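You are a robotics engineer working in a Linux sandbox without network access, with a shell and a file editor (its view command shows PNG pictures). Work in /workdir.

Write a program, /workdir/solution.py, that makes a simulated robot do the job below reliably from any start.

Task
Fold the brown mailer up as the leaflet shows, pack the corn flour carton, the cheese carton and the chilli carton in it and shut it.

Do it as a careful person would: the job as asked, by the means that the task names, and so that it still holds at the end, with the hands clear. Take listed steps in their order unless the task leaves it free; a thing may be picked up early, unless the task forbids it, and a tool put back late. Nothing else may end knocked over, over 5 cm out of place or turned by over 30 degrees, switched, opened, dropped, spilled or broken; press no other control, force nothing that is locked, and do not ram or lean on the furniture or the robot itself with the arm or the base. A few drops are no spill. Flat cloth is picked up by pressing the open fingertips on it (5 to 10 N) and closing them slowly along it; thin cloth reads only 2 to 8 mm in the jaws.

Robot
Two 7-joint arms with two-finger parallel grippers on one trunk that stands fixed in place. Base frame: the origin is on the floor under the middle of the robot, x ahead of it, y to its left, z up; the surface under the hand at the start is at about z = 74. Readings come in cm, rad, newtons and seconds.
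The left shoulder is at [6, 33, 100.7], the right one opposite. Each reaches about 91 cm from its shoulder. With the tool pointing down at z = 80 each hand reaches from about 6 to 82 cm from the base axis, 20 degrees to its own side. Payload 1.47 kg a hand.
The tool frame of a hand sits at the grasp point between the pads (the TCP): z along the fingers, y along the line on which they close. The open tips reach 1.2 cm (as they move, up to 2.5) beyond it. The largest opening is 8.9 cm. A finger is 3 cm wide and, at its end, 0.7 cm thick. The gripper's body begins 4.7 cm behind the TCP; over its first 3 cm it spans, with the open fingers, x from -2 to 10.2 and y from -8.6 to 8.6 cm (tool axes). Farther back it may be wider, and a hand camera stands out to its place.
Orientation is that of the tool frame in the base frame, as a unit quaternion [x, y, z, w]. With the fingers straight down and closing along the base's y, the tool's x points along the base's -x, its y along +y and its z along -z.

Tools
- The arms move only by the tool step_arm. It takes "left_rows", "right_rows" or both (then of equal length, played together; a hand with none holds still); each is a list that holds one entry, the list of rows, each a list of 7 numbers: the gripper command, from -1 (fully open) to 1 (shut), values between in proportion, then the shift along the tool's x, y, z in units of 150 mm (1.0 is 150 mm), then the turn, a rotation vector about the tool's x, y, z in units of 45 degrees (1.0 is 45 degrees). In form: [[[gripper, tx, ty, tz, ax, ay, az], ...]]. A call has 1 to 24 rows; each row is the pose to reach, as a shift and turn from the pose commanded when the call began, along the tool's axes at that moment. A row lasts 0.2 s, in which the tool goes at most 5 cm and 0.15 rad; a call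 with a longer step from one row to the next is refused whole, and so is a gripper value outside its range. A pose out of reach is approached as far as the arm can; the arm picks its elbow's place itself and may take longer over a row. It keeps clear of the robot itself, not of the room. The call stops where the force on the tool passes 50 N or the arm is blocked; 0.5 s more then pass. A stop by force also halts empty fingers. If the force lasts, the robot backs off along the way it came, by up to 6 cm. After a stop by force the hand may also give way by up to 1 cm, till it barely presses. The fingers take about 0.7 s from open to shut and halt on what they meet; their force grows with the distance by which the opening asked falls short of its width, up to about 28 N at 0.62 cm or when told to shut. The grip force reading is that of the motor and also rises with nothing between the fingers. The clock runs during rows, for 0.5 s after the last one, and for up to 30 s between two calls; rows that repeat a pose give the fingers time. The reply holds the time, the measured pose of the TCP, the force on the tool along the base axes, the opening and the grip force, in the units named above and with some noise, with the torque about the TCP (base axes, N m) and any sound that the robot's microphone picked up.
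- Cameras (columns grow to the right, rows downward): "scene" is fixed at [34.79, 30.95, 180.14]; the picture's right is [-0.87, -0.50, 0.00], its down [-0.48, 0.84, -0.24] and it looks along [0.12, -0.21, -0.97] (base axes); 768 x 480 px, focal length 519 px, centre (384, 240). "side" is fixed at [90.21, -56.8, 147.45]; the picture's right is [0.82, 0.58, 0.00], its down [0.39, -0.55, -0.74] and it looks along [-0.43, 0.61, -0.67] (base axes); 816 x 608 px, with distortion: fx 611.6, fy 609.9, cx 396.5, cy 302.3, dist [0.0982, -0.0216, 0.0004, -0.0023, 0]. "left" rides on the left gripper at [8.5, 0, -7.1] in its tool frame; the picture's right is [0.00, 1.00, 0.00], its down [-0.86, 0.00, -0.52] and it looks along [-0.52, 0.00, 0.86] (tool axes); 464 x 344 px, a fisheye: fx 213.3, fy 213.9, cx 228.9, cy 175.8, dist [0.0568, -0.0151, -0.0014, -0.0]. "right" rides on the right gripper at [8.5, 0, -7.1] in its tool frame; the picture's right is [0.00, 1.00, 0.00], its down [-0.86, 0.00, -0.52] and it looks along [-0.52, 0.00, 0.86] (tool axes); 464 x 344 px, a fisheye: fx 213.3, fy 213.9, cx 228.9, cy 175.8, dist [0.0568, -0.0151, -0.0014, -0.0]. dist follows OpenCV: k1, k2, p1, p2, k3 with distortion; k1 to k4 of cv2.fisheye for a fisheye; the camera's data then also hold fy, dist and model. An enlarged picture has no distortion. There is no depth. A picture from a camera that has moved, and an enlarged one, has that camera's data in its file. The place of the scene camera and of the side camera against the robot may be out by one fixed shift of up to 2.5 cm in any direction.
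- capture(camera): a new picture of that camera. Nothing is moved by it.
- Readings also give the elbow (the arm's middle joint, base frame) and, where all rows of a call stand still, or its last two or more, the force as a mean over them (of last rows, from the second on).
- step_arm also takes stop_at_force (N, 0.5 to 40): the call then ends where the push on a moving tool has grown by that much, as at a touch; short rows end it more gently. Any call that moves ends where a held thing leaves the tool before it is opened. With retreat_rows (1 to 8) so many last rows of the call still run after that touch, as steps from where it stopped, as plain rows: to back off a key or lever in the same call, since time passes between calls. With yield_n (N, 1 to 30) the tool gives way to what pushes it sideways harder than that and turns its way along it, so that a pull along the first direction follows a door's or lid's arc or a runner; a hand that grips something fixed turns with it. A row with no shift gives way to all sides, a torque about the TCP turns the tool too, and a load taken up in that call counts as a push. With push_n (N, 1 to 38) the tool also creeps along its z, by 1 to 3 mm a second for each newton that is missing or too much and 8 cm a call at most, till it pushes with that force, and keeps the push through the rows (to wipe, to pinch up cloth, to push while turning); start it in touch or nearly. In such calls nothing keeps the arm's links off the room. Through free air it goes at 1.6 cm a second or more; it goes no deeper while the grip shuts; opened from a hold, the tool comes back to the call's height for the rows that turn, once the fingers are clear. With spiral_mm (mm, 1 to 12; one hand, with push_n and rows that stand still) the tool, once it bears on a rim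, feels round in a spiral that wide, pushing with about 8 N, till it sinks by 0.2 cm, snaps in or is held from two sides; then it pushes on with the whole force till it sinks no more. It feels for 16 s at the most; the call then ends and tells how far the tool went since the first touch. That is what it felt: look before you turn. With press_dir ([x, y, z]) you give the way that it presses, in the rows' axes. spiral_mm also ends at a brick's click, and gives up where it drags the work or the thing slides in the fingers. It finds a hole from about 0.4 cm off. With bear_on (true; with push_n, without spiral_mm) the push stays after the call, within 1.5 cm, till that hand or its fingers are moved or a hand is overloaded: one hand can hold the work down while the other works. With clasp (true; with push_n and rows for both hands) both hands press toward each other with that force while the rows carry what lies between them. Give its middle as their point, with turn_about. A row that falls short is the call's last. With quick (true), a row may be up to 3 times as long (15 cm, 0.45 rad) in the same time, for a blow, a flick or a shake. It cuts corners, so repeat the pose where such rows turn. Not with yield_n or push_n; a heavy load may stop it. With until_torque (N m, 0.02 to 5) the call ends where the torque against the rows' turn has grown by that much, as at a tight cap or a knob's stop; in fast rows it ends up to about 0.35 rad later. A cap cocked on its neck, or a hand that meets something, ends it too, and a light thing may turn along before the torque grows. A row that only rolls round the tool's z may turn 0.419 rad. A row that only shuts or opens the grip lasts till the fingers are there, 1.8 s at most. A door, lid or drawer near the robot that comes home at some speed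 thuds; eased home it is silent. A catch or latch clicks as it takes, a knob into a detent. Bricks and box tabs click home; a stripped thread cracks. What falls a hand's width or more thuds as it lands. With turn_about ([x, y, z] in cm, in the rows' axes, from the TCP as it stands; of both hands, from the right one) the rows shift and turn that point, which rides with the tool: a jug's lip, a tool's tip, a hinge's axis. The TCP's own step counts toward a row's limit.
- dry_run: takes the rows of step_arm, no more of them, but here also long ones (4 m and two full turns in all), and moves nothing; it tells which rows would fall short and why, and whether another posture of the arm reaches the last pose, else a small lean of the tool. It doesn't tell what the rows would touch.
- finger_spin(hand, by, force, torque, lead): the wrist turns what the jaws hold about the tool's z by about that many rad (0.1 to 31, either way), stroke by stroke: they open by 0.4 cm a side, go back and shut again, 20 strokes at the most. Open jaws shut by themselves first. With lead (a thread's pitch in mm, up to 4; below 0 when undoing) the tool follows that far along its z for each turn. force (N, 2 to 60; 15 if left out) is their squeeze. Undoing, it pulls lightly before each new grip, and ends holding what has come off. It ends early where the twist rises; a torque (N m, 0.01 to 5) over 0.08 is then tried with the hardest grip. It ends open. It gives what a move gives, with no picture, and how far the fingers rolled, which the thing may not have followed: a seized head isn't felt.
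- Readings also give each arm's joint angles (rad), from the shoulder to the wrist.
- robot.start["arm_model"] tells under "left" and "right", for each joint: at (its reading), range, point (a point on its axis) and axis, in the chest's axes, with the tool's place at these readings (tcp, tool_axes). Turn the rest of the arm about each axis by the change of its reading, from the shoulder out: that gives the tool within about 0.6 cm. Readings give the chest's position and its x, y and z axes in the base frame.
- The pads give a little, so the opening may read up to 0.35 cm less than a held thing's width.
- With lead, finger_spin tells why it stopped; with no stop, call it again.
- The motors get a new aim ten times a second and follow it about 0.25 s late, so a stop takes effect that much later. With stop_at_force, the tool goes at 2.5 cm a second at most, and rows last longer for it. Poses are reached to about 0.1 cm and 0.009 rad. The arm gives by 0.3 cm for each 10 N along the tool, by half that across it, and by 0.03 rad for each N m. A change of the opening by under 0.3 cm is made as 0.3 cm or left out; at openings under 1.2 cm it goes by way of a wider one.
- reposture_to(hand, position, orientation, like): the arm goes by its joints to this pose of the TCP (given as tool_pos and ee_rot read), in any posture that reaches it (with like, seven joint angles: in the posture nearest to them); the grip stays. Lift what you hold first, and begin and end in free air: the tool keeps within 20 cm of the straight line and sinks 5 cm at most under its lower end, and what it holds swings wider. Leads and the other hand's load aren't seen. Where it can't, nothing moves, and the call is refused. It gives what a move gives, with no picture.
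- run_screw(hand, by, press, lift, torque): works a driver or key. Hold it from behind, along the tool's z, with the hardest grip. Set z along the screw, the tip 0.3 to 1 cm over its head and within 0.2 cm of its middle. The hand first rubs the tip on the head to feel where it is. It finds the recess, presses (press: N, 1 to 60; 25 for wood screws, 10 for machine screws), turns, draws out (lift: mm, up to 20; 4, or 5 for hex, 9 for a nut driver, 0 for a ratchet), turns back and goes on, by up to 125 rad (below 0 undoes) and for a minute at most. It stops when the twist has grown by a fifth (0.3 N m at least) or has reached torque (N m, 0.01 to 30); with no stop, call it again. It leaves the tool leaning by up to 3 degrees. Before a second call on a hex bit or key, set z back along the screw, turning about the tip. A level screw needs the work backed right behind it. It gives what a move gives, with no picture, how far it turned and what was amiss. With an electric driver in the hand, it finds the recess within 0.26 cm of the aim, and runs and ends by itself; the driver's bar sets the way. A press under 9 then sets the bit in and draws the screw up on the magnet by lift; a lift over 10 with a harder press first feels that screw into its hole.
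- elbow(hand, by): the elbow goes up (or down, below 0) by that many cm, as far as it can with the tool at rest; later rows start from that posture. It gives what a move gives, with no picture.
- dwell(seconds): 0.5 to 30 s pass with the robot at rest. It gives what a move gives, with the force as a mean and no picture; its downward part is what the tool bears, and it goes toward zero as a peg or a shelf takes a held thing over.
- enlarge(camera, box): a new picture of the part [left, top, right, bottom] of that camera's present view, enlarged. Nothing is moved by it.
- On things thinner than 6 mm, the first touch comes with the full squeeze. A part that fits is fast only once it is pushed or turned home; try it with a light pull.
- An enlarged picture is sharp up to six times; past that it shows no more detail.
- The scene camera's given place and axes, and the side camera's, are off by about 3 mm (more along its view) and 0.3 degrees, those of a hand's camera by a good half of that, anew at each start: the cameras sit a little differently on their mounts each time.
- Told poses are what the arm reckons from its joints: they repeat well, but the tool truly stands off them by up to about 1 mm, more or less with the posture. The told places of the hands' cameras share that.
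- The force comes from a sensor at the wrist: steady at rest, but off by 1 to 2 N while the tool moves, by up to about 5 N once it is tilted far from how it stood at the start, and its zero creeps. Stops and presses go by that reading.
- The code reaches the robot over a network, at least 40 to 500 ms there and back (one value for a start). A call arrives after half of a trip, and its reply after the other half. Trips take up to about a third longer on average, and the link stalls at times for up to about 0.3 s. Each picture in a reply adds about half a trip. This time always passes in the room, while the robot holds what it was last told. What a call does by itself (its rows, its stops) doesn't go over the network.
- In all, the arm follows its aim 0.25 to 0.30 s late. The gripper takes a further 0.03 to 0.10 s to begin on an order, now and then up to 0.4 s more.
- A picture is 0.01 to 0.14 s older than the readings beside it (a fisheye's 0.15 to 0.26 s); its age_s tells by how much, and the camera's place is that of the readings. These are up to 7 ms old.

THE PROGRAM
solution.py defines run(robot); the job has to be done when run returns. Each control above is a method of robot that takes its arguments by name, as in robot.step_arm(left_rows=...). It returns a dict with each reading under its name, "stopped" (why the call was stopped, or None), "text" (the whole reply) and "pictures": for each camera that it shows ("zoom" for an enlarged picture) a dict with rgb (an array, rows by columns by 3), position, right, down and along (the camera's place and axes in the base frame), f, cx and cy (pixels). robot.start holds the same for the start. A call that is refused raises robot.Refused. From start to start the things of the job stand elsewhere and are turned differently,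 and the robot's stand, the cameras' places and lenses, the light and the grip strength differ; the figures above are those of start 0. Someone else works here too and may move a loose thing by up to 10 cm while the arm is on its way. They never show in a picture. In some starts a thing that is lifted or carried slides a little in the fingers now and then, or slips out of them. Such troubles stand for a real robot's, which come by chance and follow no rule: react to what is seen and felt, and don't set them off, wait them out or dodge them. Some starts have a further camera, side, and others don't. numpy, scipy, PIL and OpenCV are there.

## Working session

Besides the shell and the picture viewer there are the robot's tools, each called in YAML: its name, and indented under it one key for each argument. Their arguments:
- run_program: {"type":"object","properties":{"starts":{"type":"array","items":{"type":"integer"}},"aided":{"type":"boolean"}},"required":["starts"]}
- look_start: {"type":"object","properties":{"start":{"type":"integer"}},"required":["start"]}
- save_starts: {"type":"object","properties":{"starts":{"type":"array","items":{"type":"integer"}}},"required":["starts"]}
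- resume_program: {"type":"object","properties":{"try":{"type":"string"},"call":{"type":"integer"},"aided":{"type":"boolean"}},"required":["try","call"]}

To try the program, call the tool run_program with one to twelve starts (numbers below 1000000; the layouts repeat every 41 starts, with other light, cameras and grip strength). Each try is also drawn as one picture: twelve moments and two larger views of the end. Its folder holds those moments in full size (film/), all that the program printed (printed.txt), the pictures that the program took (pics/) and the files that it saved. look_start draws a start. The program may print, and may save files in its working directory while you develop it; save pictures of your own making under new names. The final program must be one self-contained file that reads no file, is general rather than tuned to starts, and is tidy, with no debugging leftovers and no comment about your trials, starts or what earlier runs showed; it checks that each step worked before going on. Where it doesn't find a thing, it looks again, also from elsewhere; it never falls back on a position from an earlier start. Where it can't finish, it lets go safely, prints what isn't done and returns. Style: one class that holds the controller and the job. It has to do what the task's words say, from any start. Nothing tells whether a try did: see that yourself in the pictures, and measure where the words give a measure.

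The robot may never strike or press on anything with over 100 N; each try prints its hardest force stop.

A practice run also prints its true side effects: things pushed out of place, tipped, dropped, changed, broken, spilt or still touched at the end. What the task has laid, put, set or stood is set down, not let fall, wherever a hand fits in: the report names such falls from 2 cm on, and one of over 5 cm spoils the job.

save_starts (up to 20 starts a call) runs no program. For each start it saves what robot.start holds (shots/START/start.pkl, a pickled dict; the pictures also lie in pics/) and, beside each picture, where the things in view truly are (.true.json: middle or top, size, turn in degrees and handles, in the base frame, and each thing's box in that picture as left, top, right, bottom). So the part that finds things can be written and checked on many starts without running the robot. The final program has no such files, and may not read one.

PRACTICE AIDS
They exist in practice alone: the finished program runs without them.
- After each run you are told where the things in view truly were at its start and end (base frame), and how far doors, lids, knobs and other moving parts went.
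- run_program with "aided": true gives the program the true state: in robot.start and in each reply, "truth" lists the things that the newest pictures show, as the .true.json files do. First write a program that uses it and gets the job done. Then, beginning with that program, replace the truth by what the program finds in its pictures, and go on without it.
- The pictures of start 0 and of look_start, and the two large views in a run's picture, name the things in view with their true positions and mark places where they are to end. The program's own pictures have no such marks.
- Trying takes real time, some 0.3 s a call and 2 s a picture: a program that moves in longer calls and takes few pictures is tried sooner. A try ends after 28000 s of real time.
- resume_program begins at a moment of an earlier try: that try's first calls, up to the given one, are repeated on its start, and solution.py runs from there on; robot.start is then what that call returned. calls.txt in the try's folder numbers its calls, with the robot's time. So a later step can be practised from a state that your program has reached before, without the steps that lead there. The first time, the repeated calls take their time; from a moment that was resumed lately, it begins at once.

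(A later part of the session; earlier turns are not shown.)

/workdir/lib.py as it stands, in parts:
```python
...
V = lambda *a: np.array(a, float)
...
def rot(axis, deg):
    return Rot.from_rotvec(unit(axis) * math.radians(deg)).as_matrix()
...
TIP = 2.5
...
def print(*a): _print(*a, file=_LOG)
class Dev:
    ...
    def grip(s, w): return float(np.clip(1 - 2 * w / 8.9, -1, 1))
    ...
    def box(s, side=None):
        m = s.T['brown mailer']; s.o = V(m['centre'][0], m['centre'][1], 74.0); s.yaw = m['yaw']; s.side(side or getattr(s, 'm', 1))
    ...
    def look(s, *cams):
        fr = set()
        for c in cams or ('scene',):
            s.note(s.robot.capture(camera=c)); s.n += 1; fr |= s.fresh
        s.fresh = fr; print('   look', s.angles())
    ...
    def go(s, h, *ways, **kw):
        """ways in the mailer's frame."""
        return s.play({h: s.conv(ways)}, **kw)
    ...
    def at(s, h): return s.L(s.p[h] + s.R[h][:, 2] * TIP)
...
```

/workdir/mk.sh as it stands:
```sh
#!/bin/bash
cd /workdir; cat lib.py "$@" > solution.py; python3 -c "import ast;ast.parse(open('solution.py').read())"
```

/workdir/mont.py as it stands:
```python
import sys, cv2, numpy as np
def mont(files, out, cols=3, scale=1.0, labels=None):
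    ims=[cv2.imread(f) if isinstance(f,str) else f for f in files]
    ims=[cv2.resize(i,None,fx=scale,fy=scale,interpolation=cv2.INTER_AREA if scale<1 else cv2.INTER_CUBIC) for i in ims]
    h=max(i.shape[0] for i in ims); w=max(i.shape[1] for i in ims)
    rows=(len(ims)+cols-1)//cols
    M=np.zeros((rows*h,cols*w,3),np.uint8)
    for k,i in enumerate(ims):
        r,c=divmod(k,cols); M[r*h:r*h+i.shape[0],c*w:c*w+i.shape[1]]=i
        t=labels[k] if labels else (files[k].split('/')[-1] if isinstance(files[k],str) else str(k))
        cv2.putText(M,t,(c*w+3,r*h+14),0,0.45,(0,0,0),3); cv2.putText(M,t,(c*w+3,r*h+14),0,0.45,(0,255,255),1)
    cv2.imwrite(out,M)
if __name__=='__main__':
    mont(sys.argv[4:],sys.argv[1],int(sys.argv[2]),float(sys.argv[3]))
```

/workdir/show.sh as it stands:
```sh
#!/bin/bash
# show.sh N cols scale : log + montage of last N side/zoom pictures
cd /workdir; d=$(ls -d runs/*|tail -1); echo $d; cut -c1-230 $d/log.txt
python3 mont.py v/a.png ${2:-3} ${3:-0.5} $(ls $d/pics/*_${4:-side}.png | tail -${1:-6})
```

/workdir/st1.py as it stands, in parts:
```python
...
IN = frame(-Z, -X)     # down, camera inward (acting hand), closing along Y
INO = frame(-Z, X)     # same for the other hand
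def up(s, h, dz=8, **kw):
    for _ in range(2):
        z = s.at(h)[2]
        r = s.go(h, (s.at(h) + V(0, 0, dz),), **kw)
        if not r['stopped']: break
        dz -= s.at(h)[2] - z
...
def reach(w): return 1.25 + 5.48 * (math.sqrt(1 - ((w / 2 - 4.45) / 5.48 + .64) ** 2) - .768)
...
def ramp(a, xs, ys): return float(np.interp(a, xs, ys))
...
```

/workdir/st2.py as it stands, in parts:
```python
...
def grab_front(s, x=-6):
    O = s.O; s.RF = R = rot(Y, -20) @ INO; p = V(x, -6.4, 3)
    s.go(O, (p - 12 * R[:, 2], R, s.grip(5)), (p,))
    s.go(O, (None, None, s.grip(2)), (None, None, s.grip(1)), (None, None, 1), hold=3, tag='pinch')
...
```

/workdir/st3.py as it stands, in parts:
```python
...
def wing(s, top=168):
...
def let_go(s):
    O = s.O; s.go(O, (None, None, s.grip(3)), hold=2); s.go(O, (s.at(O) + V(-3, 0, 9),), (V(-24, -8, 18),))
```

View /workdir/v/a.png

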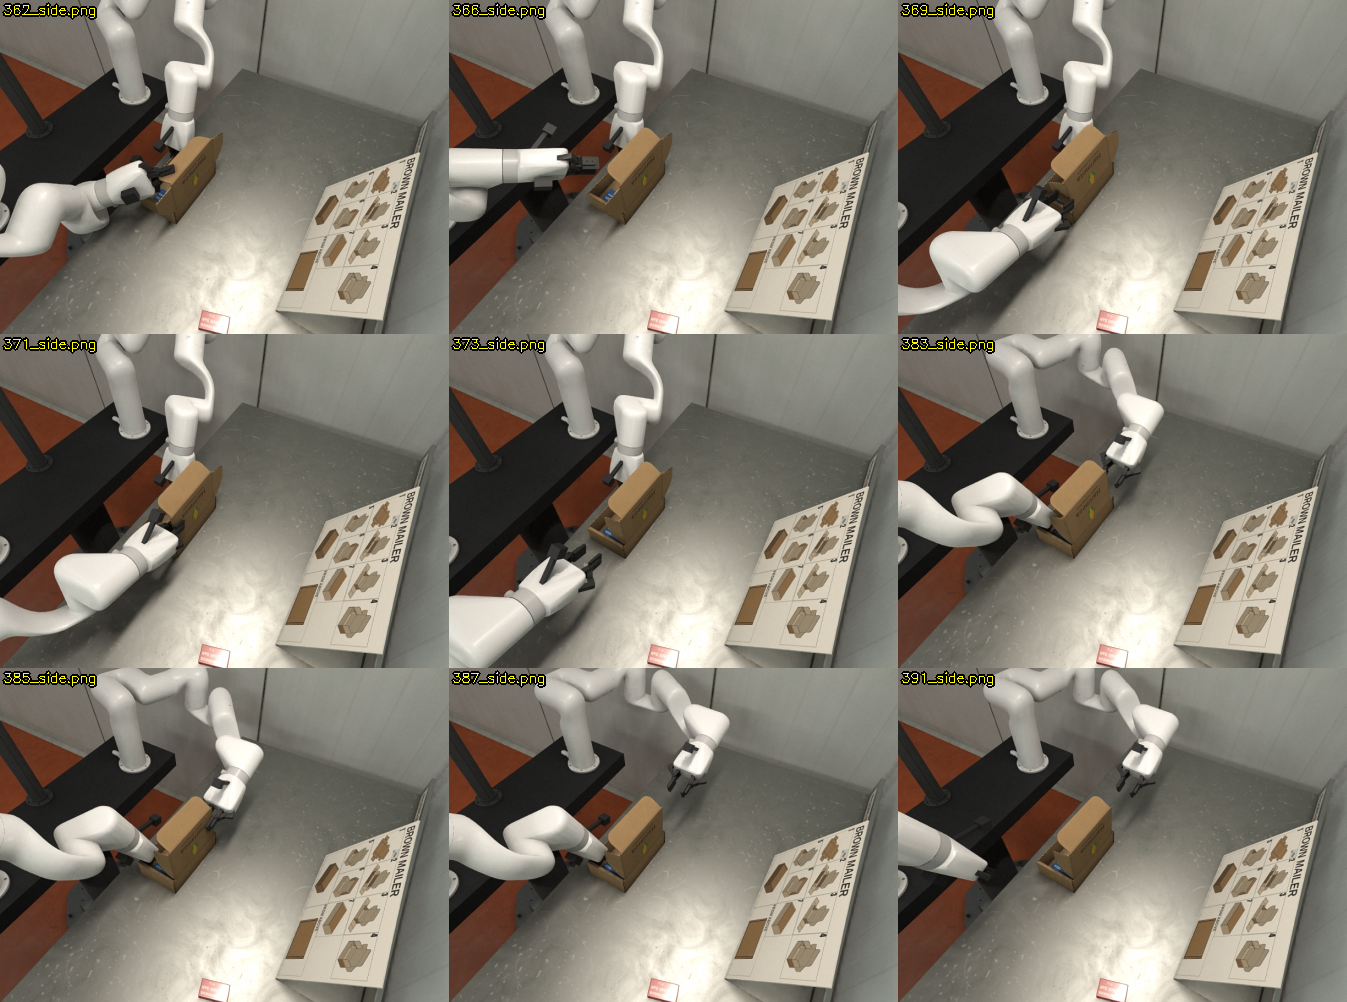

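```bash
cd /workdir && tail -1 runs/041_start6/calls.txt && cat > st4.py <<'EOF'
def straddle(L, psi, c, x=0):
    l, th = math.radians(L), math.radians(L + psi - 90)
    cy, cz = 6.4 - 12.43 * math.sin(l), 6.67 + 12.43 * math.cos(l)
    h = c * math.sin(th) - .15 * math.cos(th)
    front = cy - c * math.cos(th) - .15 * math.sin(th); rear = cy + max(h, 0) * math.tan(l) + .15 / math.cos(l)
    return front, rear, cz - h
def jaws(s, front, rear, z, x=0):
    w = min(8.9, rear - front)
    return V(x, (front + rear) / 2, z - (TIP - reach(w))), IN, s.grip(w)
def shut(s):
    A = s.A
    f, r, z = straddle(0, 50, 4.6)
    s.go(A, (V(20, -3, 28),), jaws(s, f, r + 1.5, z + 4), jaws(s, f, r + 1.5, z)); s.look('side')
    for psi in (70, 90):
        f, r, z = straddle(0, psi, 4.3); s.go(A, jaws(s, f, r + .8, z), speed=5, hold=2, tag='psi'); s.look('side')
    Ls = (0, 10, 25, 45, 60, 70)
    key = lambda L: jaws(s, *straddle(L, ramp(L, Ls, (90, 95, 97, 102, 109, 112)), ramp(L, Ls, (4.3, 4.3, 4.2, 4.0, 3.0, 2.3))))
    for part in ((5, 10, 15, 20, 25), (30, 35, 40, 45), (50, 53, 56), (59, 62), (66, 70)):
        s.go(A, *[key(L) for L in part], speed=6, hold=2, tag='L'); s.look('side')
    f, r, z = straddle(70, 112, 2.3)
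    s.go(A, jaws(s, r - 8.9, r, z), hold=2, tag='open'); s.look('side')
    s.go(A, jaws(s, r - 9.9, r - 1, 7.2), speed=5, hold=2, tag='down'); s.look('side')
    s.go(A, (None,), hold=8, push_n=12, tag='press'); s.look('side')
    s.go(A, (s.at(A) + V(0, 0, 10),), speed=5); s.look('side', 'scene')
EOF
cat > e4.py <<'EOF'
def run(robot):
    s = Dev(robot); s.look('scene', 'side'); s.box(1)
    shut(s)
EOF
./mk.sh st1.py st2.py st3.py st4.py e4.py
```

```text
333 505.0 s capture
```

resume_program:
  try: "041_start6"
  call: 333
  aided: true

```text
start 6: the program ran to its end; ended at 543 s after 27 calls; force stops 1, the hardest at 50 N; side effects: none; picture: runs/042_start6/film.png
truly, at the start (base frame, cm): brown mailer middle [51.4, 10.6, 74.1], turned -93.0 degrees; corn flour carton middle [52.4, 47.3, 75.0], turned 92.0 degrees; brown mailer inside top [51.8, 10.6, 74.3], turned -93.0 degrees; cheese carton middle [47.2, -25.0, 74.9], turned 36.0 degrees; chilli carton middle [69.6, -19.0, 74.9], turned -163.0 degrees; brown mailer right inner wall middle [50.3, -10.6, 74.1], turned to 0.0 degrees (shut 90.0, open 0.0); brown mailer right wall top middle [50.5, -7.1, 74.1], turned to 0.0 degrees (shut 90.0, open 0.0); brown mailer left front ear middle [42.6, 24.4, 74.1], turned to -0.0 degrees (shut 90.0, open 0.0); brown mailer right outer wall middle [50.7, -3.5, 74.1], turned to 0.0 degrees (shut 90.0, open 0.0); brown mailer right back ear middle [60.2, -3.3, 74.1], turned to 0.0 degrees (shut 90.0, open 0.0); brown mailer left outer wall middle [52.2, 24.7, 74.1], turned to 0.0 degrees (shut 90.0, open 0.0); brown mailer left wall top middle [52.4, 28.2, 74.1], turned to 0.0 degrees (shut 90.0, open 0.0); brown mailer left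 inner wall middle [52.6, 31.8, 74.1], turned to 0.0 degrees (shut 90.0, open 0.0); brown mailer front wall middle [41.8, 11.1, 74.1], turned to 0.0 degrees (shut 90.0, open 0.0); brown mailer right front ear middle [41.2, -2.3, 74.1], turned to -0.0 degrees (shut 90.0, open 0.0); brown mailer right lid wing middle [70.0, -2.6, 74.1], turned to 0.0 degrees (shut 90.0, open 0.0)
truly, at the end (base frame, cm): brown mailer middle [54.7, 0.2, 74.2], turned -91.0 degrees; corn flour carton middle [52.5, 47.4, 75.0], turned 92.0 degrees; brown mailer inside top [55.1, 0.2, 74.3], turned -91.0 degrees; cheese carton middle [54.4, -4.4, 75.2], turned 174.0 degrees; chilli carton middle [77.6, -24.1, 74.9], turned -162.0 degrees; brown mailer tuck flap middle [48.2, 0.3, 88.1], turned to 41.0 degrees (shut 90.0, open 0.0); brown mailer lid middle [56.0, 0.2, 84.5], turned to 51.0 degrees (shut 90.0, open 0.0); brown mailer front wall middle [48.3, 0.3, 77.4], turned to 90.6 degrees (shut 90.0, open 0.0); brown mailer right lid wing middle [55.9, -11.9, 84.8], turned to -6.9 degrees (shut 90.0, open 0.0); brown mailer left lid wing middle [56.4, 12.3, 84.9], turned to -9.6 degrees (shut 90.0, open 0.0); brown mailer right wall top middle [54.5, -10.3, 80.6], turned to 94.8 degrees (shut 90.0, open 0.0); brown mailer left wall top middle [54.9, 10.7, 80.6], turned to 94.9 degrees (shut 90.0, open 0.0); brown mailer back wall middle [61.0, 0.1, 77.4], turned to 91.2 degrees (shut 90.0, open 0.0); brown mailer right inner wall middle [54.5, -9.9, 77.4], turned to 84.9 degrees (shut 90.0, open 0.0); brown mailer left inner wall middle [54.9, 10.4, 77.4], turned to 84.5 degrees (shut 90.0, open 0.0); brown mailer right outer wall middle [54.5, -10.6, 77.4], turned to 89.6 degrees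 (shut 90.0, open 0.0)
truly, parts that move: brown mailer right inner wall turns from 90 (shut) to 0 (open) degrees: 0 at the start, 0 to 86.5 on the way, 84.9 at the end; brown mailer right wall top turns from 90 (shut) to 0 (open) degrees: 0 at the start, 0 to 94.8 on the way, 94.8 at the end; brown mailer left front ear turns from 90 (shut) to 0 (open) degrees: -0 at the start, -0 to -0 on the way, -0 at the end; brown mailer right outer wall turns from 90 (shut) to 0 (open) degrees: 0 at the start, 0 to 89.6 on the way, 89.6 at the end; brown mailer right back ear turns from 90 (shut) to 0 (open) degrees: 0 at the start, 0 to 0 on the way, 0 at the end; brown mailer left outer wall turns from 90 (shut) to 0 (open) degrees: 0 at the start, 0 to 89.6 on the way, 89.5 at the end; brown mailer left wall top turns from 90 (shut) to 0 (open) degrees: 0 at the start, 0 to 94.9 on the way, 94.9 at the end; brown mailer left inner wall turns from 90 (shut) to 0 (open) degrees: 0 at the start, 0 to 87.2 on the way, 84.5 at the end
```

```bash
cd /workdir && ./show.sh 12 4 0.5
```

```text
runs/042_start6
   look M[54.1, 0.1, 74.1] y-92.0 t0 LBE=90 LIW=87 LLW=1 LOW=90 LWT=92 L=5 RIW=86 RLW=9 ROW=90 RWT=93 TF=44
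#3  t=523.2 l:[-23.11  -0.27  17.68] F[-0.9 -0.1 -0.2] w3.96 r:[-0.33  5.32 22.16] F[-0.2  0.2  0.6] w5.04  ['hardest press of base, trunk or arm so far: 41 N'] 
   look M[54.1, 0.1, 74.1] y-92.0 t0 BW=90 LBE=90 LIW=87 LLW=1 LOW=90 LWT=92 L=5 RIW=86 RLW=9 RWT=93 TF=44
#5 psi t=524.7 l:[-23.03  -0.24  17.65] F[-1.1 -0.  -0.2] w3.96 r:[ 0.22  5.1  20.29] F[-0.6  0.8  0.8] w5.04  ['hardest press of base, trunk or arm so far: 41 N'] 
   look M[54.1, 0.1, 74.1] y-92.0 t0 BW=90 LBE=90 LIW=87 LLW=1 LOW=90 LWT=92 L=9 RIW=86 RLW=9 RWT=93 TF=48
#7 psi t=526.2 l:[-23.04  -0.25  17.66] F[-1.1  0.1 -0.2] w3.96 r:[ 0.14  4.72 19.2 ] F[1.5 0.1 4.6] w5.39  ['hardest press of base, trunk or arm so far: 41 N'] 
   look M[54.1, 0.1, 74.1] y-92.0 t0 BW=91 FW=91 LBE=90 LLW=1 LOW=90 LWT=92 L=12 RIW=86 RLW=9 RWT=93 TF=64
#9 L t=528.5 l:[-23.04  -0.24  17.66] F[-1.1  0.1 -0.1] w3.96 r:[ 0.07 -0.1  15.78] F[-0.5 -1.1  3.6] w4.88  ['hardest press of base, trunk or arm so far: 41 N'] 
   look M[54.7, 0.2, 74.1] y-92.0 t0 BW=91 FW=91 LIW=87 LLW=1 LWT=92 L=37 RIW=86 RLW=9 ROW=90 RWT=93 TF=68
#11 L t=530.5 l:[-23.04  -0.24  17.66] F[-1.   0.2 -0.1] w3.96 r:[ 0.07 -1.88 11.95] F[-0.8 -0.9  2.8] w5.87  ['hardest press of base, trunk or arm so far: 41 N'] 
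   look M[55.2, 0.2, 74.1] y-92.0 t0 BW=91 FW=91 LIW=87 LLW=-4 LWT=93 L=57 RIW=85 RLW=-2 ROW=90 RWT=94 TF=62
#13 L t=532.2 l:[-23.05  -0.24  17.66] F[-1.   0.1 -0.2] w3.96 r:[ 0.06 -2.13 10.17] F[-1.1 -1.   2.2] w5.87  ['hardest press of base, trunk or arm so far: 41 N'] 
   look M[55.6, 0.2, 74.1] y-92.0 t0 BW=91 FW=91 LIW=86 LLW=-10 LWT=93 L=65 RIW=85 RLW=-8 ROW=90 RWT=95 TF=61
#15 L t=533.7 l:[-23.04  -0.24  17.66] F[-1.   0.1 -0.1] w3.96 r:[ 0.11 -2.1   9.3 ] F[ 0.  -0.5  2.1] w6.2  ['hardest press of base, trunk or arm so far: 41 N'] 
   look M[55.8, 0.2, 74.2] y-92.0 t0 BW=91 FW=91 LIW=85 LLW=-12 LWT=94 L=69 RIW=85 RLW=-12 ROW=90 RWT=95 TF=58
#17 L t=535.2 l:[-23.04  -0.24  17.66] F[-1.1  0.2  0. ] w3.96 r:[ 0.15 -1.94  8.  ] F[-0.6 -1.1  2.8] w6.84  ['hardest press of base, trunk or arm so far: 41 N'] 
   look M[56.0, 0.1, 74.2] y-92.0 t0 BW=91 FW=91 LIW=84 LLW=-15 LWT=95 L=74 RIW=85 RLW=-15 ROW=90 RWT=95 TF=55
#19 open t=536.5 l:[-23.04  -0.23  17.66] F[-1.   0.2 -0.1] w3.96 r:[ 0.11 -2.76  7.46] F[-0.5  2.2  3.3] w8.89  ['hardest press of base, trunk or arm so far: 41 N'] 
   look M[55.6, 0.2, 74.2] y-91.0 t0 BW=91 FW=91 LIW=84 LLW=-12 LWT=95 L=70 RIW=85 RLW=-12 ROW=90 RWT=95 TF=51
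#21 down t=538.0 l:[-23.04  -0.24  17.66] F[-1.1  0.2 -0.1] w3.96 r:[ 0.1  -3.73  6.18] F[-0.3  2.6  4.5] w8.89  ['hardest press of base, trunk or arm so far: 41 N'] 
   look M[54.9, 0.3, 74.2] y-91.0 t0 BW=91 FW=91 LIW=84 LLW=-21 LWT=95 L=82 RIW=85 RLW=-21 ROW=90 RWT=95 TF=44
#23 press t=540.5 l:[-23.04  -0.24  17.66] F[-1.1  0.2 -0.1] w3.96 r:[ 0.09 -3.42  5.4 ] F[ 0.3  4.4 10.9] w9.0  ['hardest press of base, trunk or arm so far: 41 N'] 
   look M[54.9, 0.3, 74.1] y-91.0 t0 BW=91 FW=91 LIW=84 LOW=90 LWT=95 L=87 RIW=85 RLW=-24 ROW=90 RWT=95 TF=41
#25  t=543.2 l:[-23.05  -0.23  17.65] F[-1.1  0.2 -0.1] w3.96 r:[ 0.11 -3.73 14.69] F[-0.2  0.7 -0.1] w8.89  ['hardest press of base, trunk or arm so far: 41 N'] 
   look M[54.7, 0.2, 74.2] y-91.0 t0 BW=91 FW=91 LIW=84 LLW=-10 LWT=95 L=51 RIW=85 RLW=-7 ROW=90 RWT=95 TF=41
```

View /workdir/v/a.png

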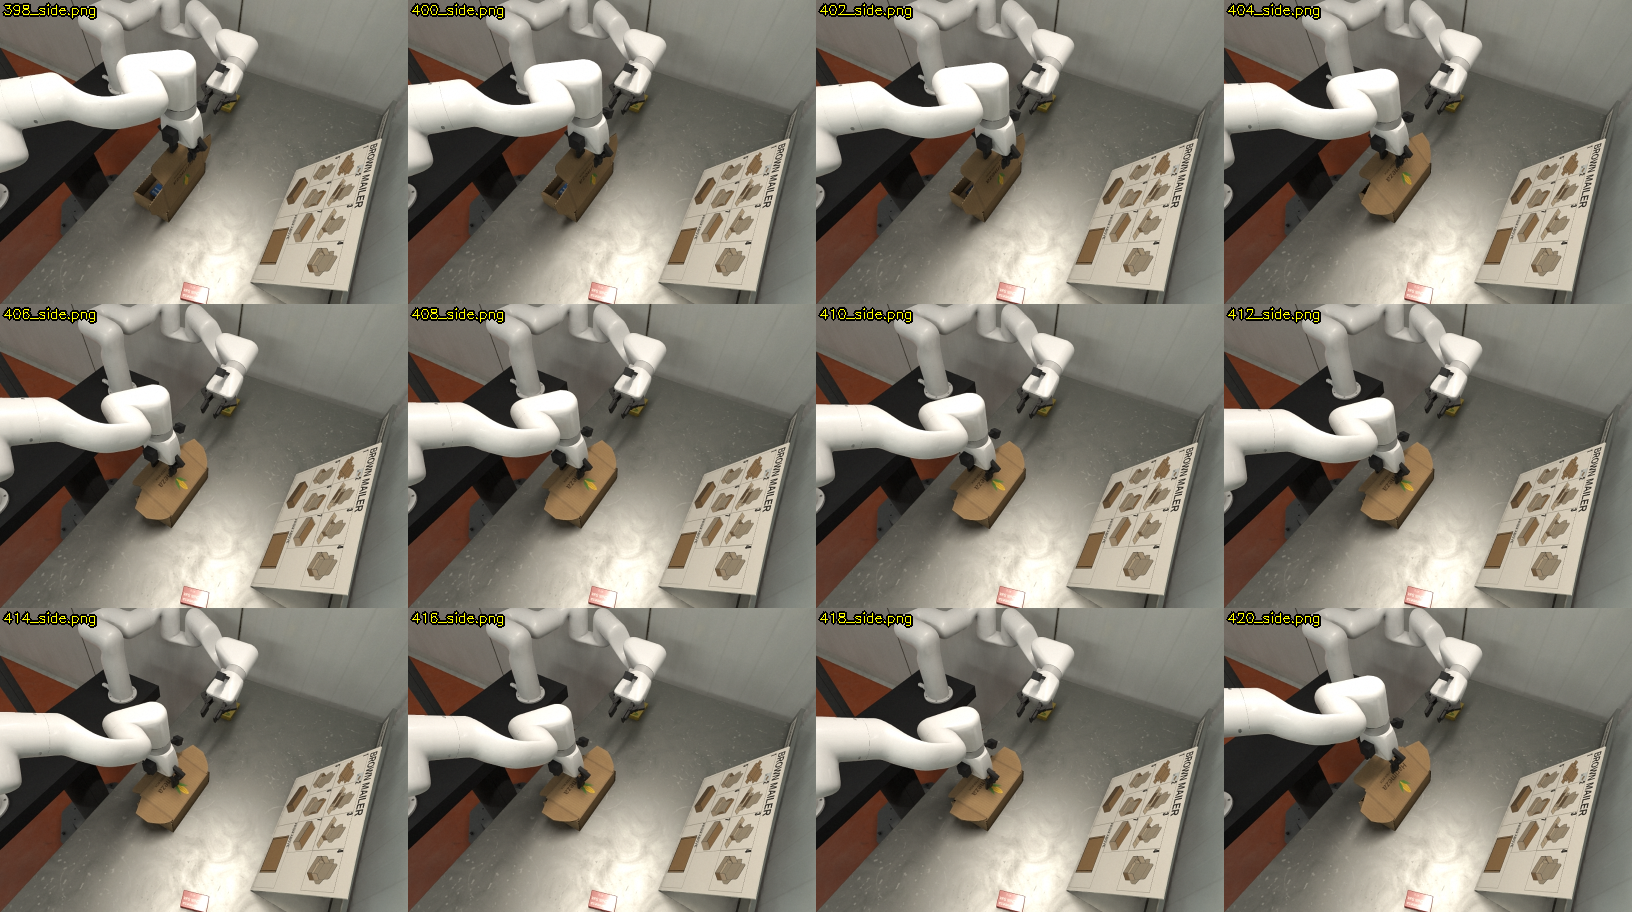

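```bash
cd /workdir && diff <(cut -c1-100 runs/041_start6/calls.txt) <(cut -c1-100 runs/042_start6/calls.txt) | head -30; cut -c1-200 runs/041_start6/log.txt; ls runs/042_start6; head -c 1500 runs/042_start6/printed.txt
```

```text
275,333c275,360
< 275 403.5 s step_arm
< 276 407.1 s step_arm
< 277 408.4 s step_arm
< 278 410.0 s step_arm
< 279 411.2 s step_arm
< 280 412.6 s step_arm
< 281 414.0 s step_arm
< 282 414.8 s step_arm
< 283 417.0 s step_arm
< 284 417.1 s capture
< 285 422.5 s step_arm
< 286 423.9 s step_arm
< 287 425.9 s step_arm
< 288 427.1 s step_arm
< 289 431.9 s step_arm
< 290 433.2 s step_arm
< 291 434.8 s step_arm
< 292 435.8 s step_arm
< 293 437.0 s step_arm
< 294 438.4 s step_arm
< 295 439.4 s step_arm
< 296 441.6 s step_arm
< 297 441.6 s capture
< 298 441.7 s capture
< 299 441.8 s enlarge
< 300 442.9 s step_arm
< 301 446.8 s step_arm
< 302 449.4 s step_arm
< 303 454.8 s step_arm
   look M[47.6, 4.1, 74.1] y-89.0 t0 LBE=90 LFE=90 LIW=87 LLW=-1 LOW=90 LWT=92 RIW=86 RLW=11 ROW=90 RWT=93
   look M[47.6, 4.1, 74.1] y-89.0 t0 LBE=90 LFE=90 LIW=87 LLW=-1 LOW=90 LWT=92 RIW=86 RLW=11 ROW=90 RWT=93
#7 grip t=401.5 l:[-42.28   5.56   0.63] F[ 0.1 -0.2  0.2] w4.95 r:[23.98 -5.97 17.96] F[-0.2  0.2 -0.4] w4.4   
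#9 in t=407.1 l:[-2.2  -0.55  1.95] F[ 0.3 -0.  -0.7] w4.95 r:[23.97 -5.98 17.96] F[-0.1  0.3 -0.4] w4.4   
#10 set t=408.4 l:[-2.28 -0.63  0.89] F[ 0.4 -0.2  0.1] w4.95 r:[23.98 -5.98 17.96] F[ 0.   0.2 -0.2] w4.4 stopped in row 1 (left hand): the force on the tool changed by as much as w  
#14 slide t=414.0 l:[-2.74 -0.13  1.45] F[ 1.1 -0.3  0.6] r:[23.96 -5.97 17.97] F[-0.4  0.5 -0.6] w4.4   
   look M[47.9, 4.0, 74.1] y-93.0 t0 LBE=90 LFE=90 LIW=87 LLW=-1 LOW=90 LWT=92 RIW=86 RLW=11 ROW=90 RWT=93
#20 grip t=425.9 l:[-21.68  -7.81  18.  ] F[ 0.3 -0.1 -0.2] r:[48.37  3.15  0.67] F[-1.   0.   2.5] w4.51   
#22 in t=431.9 l:[-21.67  -7.81  18.  ] F[ 0.3 -0.1 -0.4] r:[ 2.29 -0.52  2.07] F[-0.2  0.5 -1.2] w4.51   
#23 set t=433.2 l:[-21.68  -7.81  18.  ] F[ 0.3 -0.1 -0.3] r:[ 2.31 -0.55  0.98] F[-0.6 -0.1 -0.2] w4.51 stopped in row 1 (right hand): the force on the tool changed by as much as   
#27 slide t=438.4 l:[-21.65  -7.82  18.  ] F[ 0.1 -0.1 -0.3] r:[ 3.1  -0.28  1.39] F[-0.5  0.1  0. ]   
   look M[48.0, 4.0, 74.1] y-92.0 t0 LBE=90 LFE=90 LIW=87 LLW=-1 LOW=90 LWT=92 RIW=86 RLW=11 ROW=90 RWT=93
#34 pinch t=449.4 l:[-6.   -6.42  2.96] F[-0.4 -0.2 -0.4] w0.29 r:[21.84 -6.41 18.08] F[-0.7  0.2 -0.2]   
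#36 pinch t=457.4 l:[-6.03 -6.4   2.96] F[-1.5 -0.5  0.3] w0.29 r:[ 4.47  6.54 21.76] F[1.7 0.1 1.5] w0.29   
#37 tuck t=462.8 l:[-5.95 -6.38  2.98] F[-0.2  0.7 -0.4] w0.33 r:[ 4.53  3.87 18.38] F[ 0.  -0.6 -0.4] w0.33 stopped in row 24 (right hand): the arm was blocked (forearm on something o ['the right for
   look M[48.1, 3.9, 74.2] y-92.0 t0 BW=89 FW=90 LBE=90 LFE=90 LIW=87 LOW=90 LWT=92 L=2 RLW=11 RWT=93 TF=106
#39  t=463.8 l:[-5.95 -6.23  3.03] F[-0.1  1.2 -0.3] w0.29 r:[ 4.57  3.95 18.57] F[-0.6 -0.9 -0.3] w0.33 stopped in row 2 (right hand): the arm was blocked (forearm on something ou ['the right forearm
#40  t=465.9 l:[-5.92 -6.27  3.01] F[-0.3  0.2 -0.4] w0.29 r:[ 9.53 -0.3  22.63] F[-0.4  0.5 -0.1] w2.99  ['the right forearm leant on something, up to 6 N'] 
   look M[48.2, 3.9, 74.2] y-92.0 t0 BW=90 FW=90 LBE=90 LFE=90 LIW=87 LLW=-1 LOW=90 LWT=92 L=2 RLW=11 TF=56
#43 wing t=471.9 l:[-5.98 -6.25  3.02] F[-2.6 -1.1 -0.6] w0.29 r:[10.28  4.78 12.87] F[ 2.5  1.4 -1.5] w4.84   
   look M[48.2, 3.9, 74.4] y-92.0 t1 FW=91 LBE=90 LFE=90 LIW=87 LOW=90 LWT=92 L=4 RIW=86 RLW=84 ROW=90 RWT=93
#45 wing t=474.9 l:[-6.03 -6.27  3.  ] F[-2.7 -0.9 -0.4] w0.33 r:[ 5.95  5.99 12.92] F[ 2.3  1.  -0.4] w1.21   
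   look M[48.3, 4.1, 74.2] y-91.0 t0 FW=90 LBE=90 LFE=90 LIW=87 LOW=90 LWT=92 L=1 RIW=86 RLW=168 RWT=93 TF=56
   look M[48.2, 3.9, 74.2] y-92.0 t0 BW=90 FW=90 LBE=90 LFE=90 LIW=87 LLW=-1 LOW=90 LWT=92 L=-0 RLW=90 RWT=93
#54 pinch t=489.2 l:[24.07 -8.33 17.98] F[ 0.1 -0.  -0.5] w2.99 r:[-6.06 -6.44  2.97] F[ 0.2  0.4 -0.5] w0.29   
#56 wing t=494.5 l:[10.29  4.69 12.84] F[ 3.4  1.3 -1.6] w4.84 r:[-6.13 -6.32  2.99] F[-1.7 -1.   0.5] w0.29   
   look M[48.3, 3.7, 74.3] y-92.0 t1 FW=91 LBE=90 LIW=87 LLW=79 LOW=90 LWT=92 L=4 RIW=86 RLW=90 ROW=90 RWT=93
#58 wing t=497.4 l:[ 5.95  5.88 12.96] F[ 3.3  0.8 -0.4] w1.21 r:[-6.18 -6.3   2.96] F[-2.2 -0.1 -0.4] w0.33   
   look M[48.3, 3.6, 74.2] y-93.0 t0 FW=90 LBE=90 LIW=87 LLW=168 LOW=90 LWT=92 L=1 RIW=86 ROW=90 RWT=93 TF=56
   look M[48.3, 3.8, 74.2] y-92.0 t0 BW=90 FW=90 LBE=90 LFE=90 LLW=90 LWT=92 L=-1 RIW=86 RLW=90 ROW=90 RWT=93
   look M[48.3, 3.8, 74.1] y-92.0 t0 LBE=90 LFE=90 LIW=87 LLW=90 LOW=90 LWT=92 L=-1 RLW=90 ROW=90 RWT=93 TF=56
calls.txt
film
film.png
log.txt
pics
printed.txt
solution.py
```

```bash
cd /workdir
cat > st4.py <<'EOF'
def corner(L): return V(0, 6.4, 6.67) + rot(X, L) @ V(0, 0, 12.43)
def tuck(s, top=128, back=-30):
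    A = s.A; R0 = rot(Y, 55) @ IN
    def pose(a, L=0, off=0): return (corner(L) + V(5, 0, 0) + rot(X, a + L) @ (V(0, 0, 3.2) - R0[:, 2] * off), rot(X, a + L) @ R0)
    s.go(A, (V(24, -4, 28),), pose(0, 0, 9) + (s.grip(4),), pose(0))
    s.go(A, (None, None, 1), hold=3, tag='pinch')
    for part in np.split(np.linspace(0, top, 16), 4):
        r = s.go(A, *[pose(a, ramp(a, (50, top), (0, back))) for a in part], speed=12, hold=1, tag='tuck'); s.look('side'); print('   elbow', r[A + '_elbow'], r[A + '_joint angles'])
    s.go(A, *[pose(a, ramp(a, (70, top), (4, back))) for a in np.linspace(top, 70, 7)], (None, None, s.grip(3)), hold=2)
    s.go(A, pose(70, 0, 7)); s.look('side')
def straddle(L, psi, c):
    l, th = math.radians(L), math.radians(L + psi - 90)
    _, cy, cz = corner(L)
    h = c * math.sin(th) - .15 * math.cos(th)
    front = cy - c * math.cos(th) - .15 * math.sin(th); rear = cy + max(h, 0) * math.tan(l) + .15 / math.cos(l)
    return front, rear, cz - h
def jaws(s, front, rear, z, x=-4):
    w = min(8.9, rear - front)
    return V(x, (front + rear) / 2, z - (TIP - reach(w))), IN, s.grip(w)
def backstop(s):
    O = s.O; R = rot(Z, -30) @ rot(Y, -58) @ D
    ext = max(-(R @ V(x, y, 0))[1] for x in (-1.6, 1.6) for y in (-.65, .65))
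    p = V(-6, 6.6 + ext, 3.2)
    s.go(O, (V(-22, 4, 16), R, 1), (p + V(-9, 5, 5),), (p + V(0, 1.5, 0),), (p,), hold=1, tag='stop')
def shut(s):
    A = s.A
    f, r, z = straddle(0, 64, 4.6)
    s.go(A, (V(20, -3, 28),), jaws(s, f, r + 1.5, z + 4), jaws(s, f, r + 1.5, z)); s.look('side')
    for L, psi in ((3, 78), (6, 92)):
        f, r, z = straddle(L, psi, 4.7); s.go(A, jaws(s, f, r + .5, z), speed=5, hold=2, tag='psi'); s.look('side')
    Ls = (0, 10, 25, 45, 60, 70)
    key = lambda L: jaws(s, *straddle(L, ramp(L, Ls, (90, 96, 100, 105, 111, 113)), ramp(L, Ls, (4.7, 4.7, 4.5, 4.0, 3.0, 2.3))))
    for part in ((10, 15, 20, 25), (30, 35, 40, 45), (50, 53, 56), (59, 62), (66, 70)):
        s.go(A, *[key(L) for L in part], speed=6, hold=2, tag='L'); s.look('side')
    f, r, z = straddle(70, 113, 2.3)
    s.go(A, jaws(s, r - 8.9, r, z), hold=2, tag='open'); s.look('side')
    s.go(A, jaws(s, r - 9.9, r - 1, 7.2), speed=5, hold=2, tag='down'); s.look('side')
    s.go(A, (None,), hold=8, push_n=12, tag='press'); s.look('side')
    up(s, A, 10, speed=5); s.look('side', 'scene')
EOF
cat > e4.py <<'EOF'
def run(robot):
    s = Dev(robot); s.look('scene', 'side'); s.box(1)
    s.go('right', (V(24, -6, 18), D))
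    s.go(s.O, (V(-14, -7, 18), D)); grab_front(s); tuck(s); wing(s)
    s.go(s.A, (V(24, -6, 18),)); let_go(s); s.look('scene')
    s.box(-1); s.go(s.O, (V(-16, -7, 18), rot(Y, -20) @ INO)); grab_front(s); wing(s); s.go(s.A, (V(24, -6, 18),)); let_go(s); s.look('scene', 'side')
    s.box(1); backstop(s); shut(s)
EOF
./mk.sh st1.py st2.py st3.py st4.py e4.py
```

```text
(no output)
```

resume_program:
  try: "040_start6"
  call: 267
  aided: true

```text
start 6: the program ran to its end; ended at 490 s after 71 calls; force stops 0; side effects: none; picture: runs/043_start6/film.png
truly, at the start (base frame, cm): brown mailer middle [51.4, 10.6, 74.1], turned -93.0 degrees; corn flour carton middle [52.4, 47.3, 75.0], turned 92.0 degrees; brown mailer inside top [51.8, 10.6, 74.3], turned -93.0 degrees; cheese carton middle [47.2, -25.0, 74.9], turned 36.0 degrees; chilli carton middle [69.6, -19.0, 74.9], turned -163.0 degrees; brown mailer right inner wall middle [50.3, -10.6, 74.1], turned to 0.0 degrees (shut 90.0, open 0.0); brown mailer right wall top middle [50.5, -7.1, 74.1], turned to 0.0 degrees (shut 90.0, open 0.0); brown mailer left front ear middle [42.6, 24.4, 74.1], turned to -0.0 degrees (shut 90.0, open 0.0); brown mailer right outer wall middle [50.7, -3.5, 74.1], turned to 0.0 degrees (shut 90.0, open 0.0); brown mailer right back ear middle [60.2, -3.3, 74.1], turned to 0.0 degrees (shut 90.0, open 0.0); brown mailer left outer wall middle [52.2, 24.7, 74.1], turned to 0.0 degrees (shut 90.0, open 0.0); brown mailer left wall top middle [52.4, 28.2, 74.1], turned to 0.0 degrees (shut 90.0, open 0.0); brown mailer left inner wall middle [52.6, 31.8, 74.1], turned to 0.0 degrees (shut 90.0, open 0.0); brown mailer front wall middle [41.8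, 11.1, 74.1], turned to 0.0 degrees (shut 90.0, open 0.0); brown mailer right front ear middle [41.2, -2.3, 74.1], turned to -0.0 degrees (shut 90.0, open 0.0); brown mailer right lid wing middle [70.0, -2.6, 74.1], turned to 0.0 degrees (shut 90.0, open 0.0)
truly, at the end (base frame, cm): brown mailer middle [48.0, 4.0, 74.1], turned -88.0 degrees; corn flour carton middle [52.4, 47.3, 75.0], turned 92.0 degrees; brown mailer inside top [48.4, 4.1, 74.3], turned -88.0 degrees; cheese carton middle [47.9, -45.0, 74.9], turned 38.0 degrees; chilli carton middle [77.6, -24.1, 74.9], turned -162.0 degrees; brown mailer tuck flap middle [41.7, 3.8, 87.4], turned to 55.5 degrees (shut 90.0, open 0.0); brown mailer back wall middle [54.3, 4.3, 77.4], turned to 91.2 degrees (shut 90.0, open 0.0); brown mailer left inner wall middle [47.6, 14.2, 77.4], turned to 87.3 degrees (shut 90.0, open 0.0); brown mailer lid middle [49.3, 4.1, 84.5], turned to 50.8 degrees (shut 90.0, open 0.0); brown mailer left outer wall middle [47.5, 14.9, 77.4], turned to 89.6 degrees (shut 90.0, open 0.0); brown mailer left wall top middle [47.5, 14.6, 80.6], turned to 92.1 degrees (shut 90.0, open 0.0); brown mailer left lid wing middle [47.3, 13.8, 82.6], turned to 89.0 degrees (shut 90.0, open 0.0); brown mailer front wall middle [41.6, 3.8, 77.4], turned to 90.7 degrees (shut 90.0, open 0.0); brown mailer right lid wing middle [48.1, -5.7, 82.6], turned to 88.2 degrees (shut 90.0, open 0.0); brown mailer right wall top middle [48.4, -6.5, 80.6], turned to 92.9 degrees (shut 90.0, open 0.0); brown mailer right inner wall middle [48.4, -6.1, 77.4], turned to 86.4 degrees (shut 90.0, open 0.0)
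truly, parts that move: brown mailer right inner wall turns from 90 (shut) to 0 (open) degrees: 0 at the start, 0 to 86.4 on the way, 86.4 at the end; brown mailer right wall top turns from 90 (shut) to 0 (open) degrees: 0 at the start, 0 to 93 on the way, 92.9 at the end; brown mailer left front ear turns from 90 (shut) to 0 (open) degrees: -0 at the start, -0 to -0 on the way, -0 at the end; brown mailer right outer wall turns from 90 (shut) to 0 (open) degrees: 0 at the start, 0 to 89.6 on the way, 89.6 at the end; brown mailer right back ear turns from 90 (shut) to 0 (open) degrees: 0 at the start, 0 to 89.5 on the way, 89.5 at the end; brown mailer left outer wall turns from 90 (shut) to 0 (open) degrees: 0 at the start, 0 to 89.6 on the way, 89.6 at the end; brown mailer left wall top turns from 90 (shut) to 0 (open) degrees: 0 at the start, 0 to 92.1 on the way, 92.1 at the end; brown mailer left inner wall turns from 90 (shut) to 0 (open) degrees: 0 at the start, 0 to 87.3 on the way, 87.3 at the end
```

```bash
cd /workdir && ./show.sh 12 4 0.5
```

```text
runs/043_start6
   look M[47.6, 4.1, 74.1] y-89.0 t0 LBE=90 LIW=87 LLW=-1 LOW=90 LWT=92 L=-1 RIW=86 RLW=11 ROW=90 RWT=93
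#6 pinch t=401.7 l:[-6.01 -6.41  3.03] F[-0.5 -0.1 -0.3] w0.29 r:[23.97 -6.01 17.93] F[ 0.2 -0.  -0.3] w4.4   
#8 pinch t=408.1 l:[-6.01 -6.41  3.03] F[-0.2 -0.2 -0.4] w0.29 r:[ 4.89  6.42 22.15] F[-0.3  0.7 -0.7] w0.29   
#9 tuck t=410.3 l:[-6.   -6.35  3.07] F[1.5 2.  0.3] w0.29 r:[ 4.9   4.94 21.89] F[-1.7 -1.8  0.2] w0.33   
   look M[47.7, 4.1, 74.2] y-89.0 t0 BW=89 FW=90 LBE=90 LIW=87 LLW=-1 LOW=90 LWT=92 L=2 RLW=11 RWT=93 TF=23
   elbow [21.39, -50.69, 119.01] [-1.08, 0.894, 1.566, 2.396, -0.14, 0.113, -1.508]
#11 tuck t=412.6 l:[-5.98 -6.37  3.06] F[ 2.   1.6 -0.1] w0.29 r:[ 4.89  4.5  20.84] F[-2.5 -1.9  1.6] w0.33   
   look M[47.7, 4.0, 74.2] y-89.0 t0 BW=89 FW=90 LBE=90 LIW=87 LLW=-1 LOW=90 LWT=92 RLW=11 RWT=93 TF=57
   elbow [23.9, -50.01, 117.32] [-0.969, 0.934, 1.377, 2.585, -0.342, -0.473, -1.869]
#13 tuck t=414.4 l:[-6.   -6.35  3.1 ] F[1.8 1.5 1.1] w0.29 r:[ 4.88  6.86 19.45] F[-1.9 -1.9  4.4] w0.29   
   look M[47.7, 4.0, 74.2] y-89.0 t0 BW=86 FW=90 LBE=90 LIW=87 LLW=-1 LOW=90 LWT=92 L=-9 RLW=11 RWT=93 TF=90
   elbow [28.69, -48.79, 111.79] [-0.78, 1.108, 1.131, 2.496, -0.602, -0.766, -2.152]
#15 tuck t=416.2 l:[-6.   -6.34  3.11] F[1.2 1.3 2.1] w0.29 r:[ 4.84  9.48 17.39] F[-3.4  0.2  6.4] w0.33   
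   look M[47.7, 4.1, 74.2] y-89.0 t0 BW=85 FW=90 LBE=90 LIW=87 LOW=90 LWT=92 L=-21 RBE=90 RLW=11 RWT=93 TF=125
   elbow [31.68, -47.8, 103.4] [-0.67, 1.379, 0.969, 2.246, -0.993, -0.887, -2.353]
   look M[47.6, 4.0, 74.2] y-89.0 t0 BW=91 FW=90 LBE=90 LIW=87 LLW=-1 LOW=90 LWT=92 L=-4 RLW=11 RWT=93 TF=65
#21 wing t=426.3 l:[-6.07 -6.38  3.08] F[-2.4 -1.3 -0.4] w0.29 r:[10.29  4.75 12.74] F[ 2.6  1.1 -1. ] w4.88   
   look M[47.7, 4.1, 74.4] y-89.0 t2 BW=91 FW=91 LBE=90 LIW=87 LOW=90 LWT=92 L=2 RIW=86 RLW=84 ROW=90 RWT=93
#23 wing t=428.8 l:[-6.11 -6.36  3.07] F[-3.4 -0.7 -0.4] w0.33 r:[ 5.89  6.03 12.83] F[ 2.4  0.9 -0.2] w1.23 stopped in row 10 (right hand): the held thing left the tool; the commanded  
   look M[47.7, 4.2, 74.2] y-88.0 t0 FW=90 LBE=90 LIW=87 LOW=90 LWT=92 L=-1 RIW=86 RLW=167 ROW=90 RWT=93 TF=65
   look M[47.7, 4.2, 74.2] y-88.0 t0 BW=91 FW=90 LBE=90 LIW=87 LLW=-1 LOW=90 LWT=92 L=-3 RLW=87 ROW=90 RWT=93
   look M[47.7, 4.2, 74.1] y-88.0 t0 LBE=90 LIW=87 LLW=-1 LOW=90 LWT=92 L=-3 RIW=86 RLW=87 ROW=90 RWT=93 TF=65
#33 pinch t=443.6 l:[24.06 -7.61 18.  ] F[ 0.3  0.1 -0.4] w2.99 r:[-6.01 -6.4   3.02] F[ 0.2  0.  -0.3] w0.29   
#35 wing t=448.8 l:[10.26  4.79 12.75] F[ 3.3  1.  -1.4] w4.84 r:[-6.06 -6.33  3.07] F[-2.9 -1.   0.5] w0.29   
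   look M[47.8, 4.1, 74.4] y-88.0 t2 FW=91 LBE=90 LIW=87 LLW=80 LOW=90 LWT=92 L=4 RIW=86 RLW=87 ROW=90 RWT=93
#37 wing t=451.7 l:[ 5.96  5.98 12.84] F[ 3.7  0.7 -0.5] w1.17 r:[-6.18 -6.36  3.03] F[-3.3 -0.9  0.5] w0.33   
   look M[47.8, 3.9, 74.2] y-89.0 t0 FW=90 LBE=90 LIW=87 LLW=167 LOW=90 LWT=92 RIW=86 ROW=90 RWT=93 TF=65
   look M[47.7, 4.1, 74.2] y-88.0 t0 BW=90 FW=90 LBE=90 LLW=89 LOW=90 LWT=92 L=-2 RIW=86 RLW=87 ROW=90 RWT=93
   look M[47.7, 4.1, 74.1] y-88.0 t0 LBE=90 LIW=87 LLW=89 LOW=90 LWT=92 L=-2 RIW=86 RLW=87 ROW=90 RWT=93 TF=65
#46 stop t=466.3 l:[-5.91  8.2   3.13] F[-1.   0.7  0. ] r:[23.92 -8.04 17.99] F[ 0.1  0.4 -0.3] w2.99   
   look M[47.7, 4.1, 74.1] y-88.0 t0 BW=90 FW=90 LBE=90 LIW=87 LLW=89 LOW=90 LWT=92 L=-1 RIW=86 RLW=87 TF=67
#49 psi t=470.9 l:[-5.93  8.17  3.16] F[-0.9  0.8  0.1] r:[-3.96  3.73 19.71] F[-0.5  0.6  0.1] w5.28   
   look M[47.7, 4.1, 74.1] y-88.0 t0 BW=90 FW=90 LBE=90 LIW=87 LLW=89 LOW=90 LWT=92 L=3 RIW=86 RLW=87 TF=78
#51 psi t=472.4 l:[-5.93  8.17  3.17] F[-1.1  0.8  0.1] r:[-4.04  3.1  18.3 ] F[-0.6  0.1  1.1] w5.32   
   look M[47.7, 4.2, 74.1] y-88.0 t0 BW=91 FW=90 LBE=90 LIW=87 LLW=89 LOW=90 LWT=92 L=5 RIW=86 RLW=87 TF=92
#53 L t=474.3 l:[-5.93  8.16  3.17] F[-1.   0.8  0. ] r:[-4.   -0.11 15.48] F[-0.6  1.   3.8] w4.99   
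   look M[47.7, 4.1, 74.1] y-88.0 t0 BW=91 FW=90 LBE=90 LIW=87 LLW=89 LOW=90 LWT=92 L=22 RLW=87 RWT=93 TF=99
#55 L t=476.3 l:[-5.93  8.16  3.17] F[-0.9  0.8  0.1] r:[-4.1  -1.79 12.02] F[-0.9 -1.2  4.6] w5.61   
   look M[47.7, 4.1, 74.1] y-88.0 t0 BW=91 FW=90 LBE=90 LIW=87 LLW=89 LOW=90 LWT=92 L=42 RLW=88 RWT=93 TF=103
#57 L t=478.0 l:[-5.93  8.17  3.17] F[-1.   0.8  0.2] r:[-4.11 -2.   10.36] F[ 0.5 -1.5  5.6] w6.12   
   look M[48.0, 4.1, 74.1] y-88.0 t0 BW=91 FW=90 LBE=90 LIW=87 LLW=89 LOW=90 LWT=92 L=53 RLW=88 RWT=93 TF=102
#59 L t=479.5 l:[-5.93  8.18  3.17] F[-0.9  1.1  0. ] r:[-4.12 -2.05  9.61] F[ 1.2 -1.2  5.2] w6.2   
   look M[48.0, 4.1, 74.1] y-88.0 t0 BW=91 FW=90 LBE=90 LIW=87 LLW=89 LOW=90 LWT=92 L=59 RLW=88 RWT=93 TF=106
#61 L t=481.5 l:[-5.95  8.22  3.2 ] F[-1.5  2.2  0.2] r:[-4.12 -2.06  8.67] F[ 2.1 -4.  10.9] w7.15   
   look M[48.1, 4.1, 74.1] y-88.0 t0 BW=91 FW=90 LBE=90 LIW=87 LLW=89 LOW=90 LWT=92 L=62 RLW=88 RWT=93 TF=100
#63 open t=482.8 l:[-5.91  8.18  3.18] F[-0.9  1.   0.4] r:[-4.01 -3.01  7.5 ] F[-1.  -0.6  2.8] w8.95   
   look M[48.0, 4.1, 74.1] y-88.0 t0 BW=91 FW=90 LBE=90 LIW=87 LLW=89 LOW=90 LWT=92 L=67 RLW=89 RWT=93 TF=70
#65 down t=484.4 l:[-5.92  8.19  3.18] F[-0.9  0.7  0.1] r:[-3.99 -3.93  6.11] F[0.1 0.1 2.8] w8.95   
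   look M[48.0, 4.1, 74.1] y-88.0 t0 BW=91 FW=90 LBE=90 LIW=87 LLW=89 LOW=90 LWT=92 L=82 RLW=89 RWT=93 TF=65
#67 press t=486.9 l:[-5.92  8.19  3.18] F[-1.   0.6  0.2] r:[-4.04 -3.54  5.32] F[ 1.3  2.8 11.2] w8.95   
   look M[48.0, 4.1, 74.1] y-88.0 t0 BW=91 FW=91 LBE=90 LIW=87 LLW=89 LOW=90 LWT=92 L=86 RLW=89 RWT=93 TF=54
   look M[48.0, 4.0, 74.1] y-88.0 t0 BW=91 FW=91 LBE=90 LIW=87 LLW=89 LOW=90 LWT=92 L=51 RLW=88 RWT=93 TF=56
```

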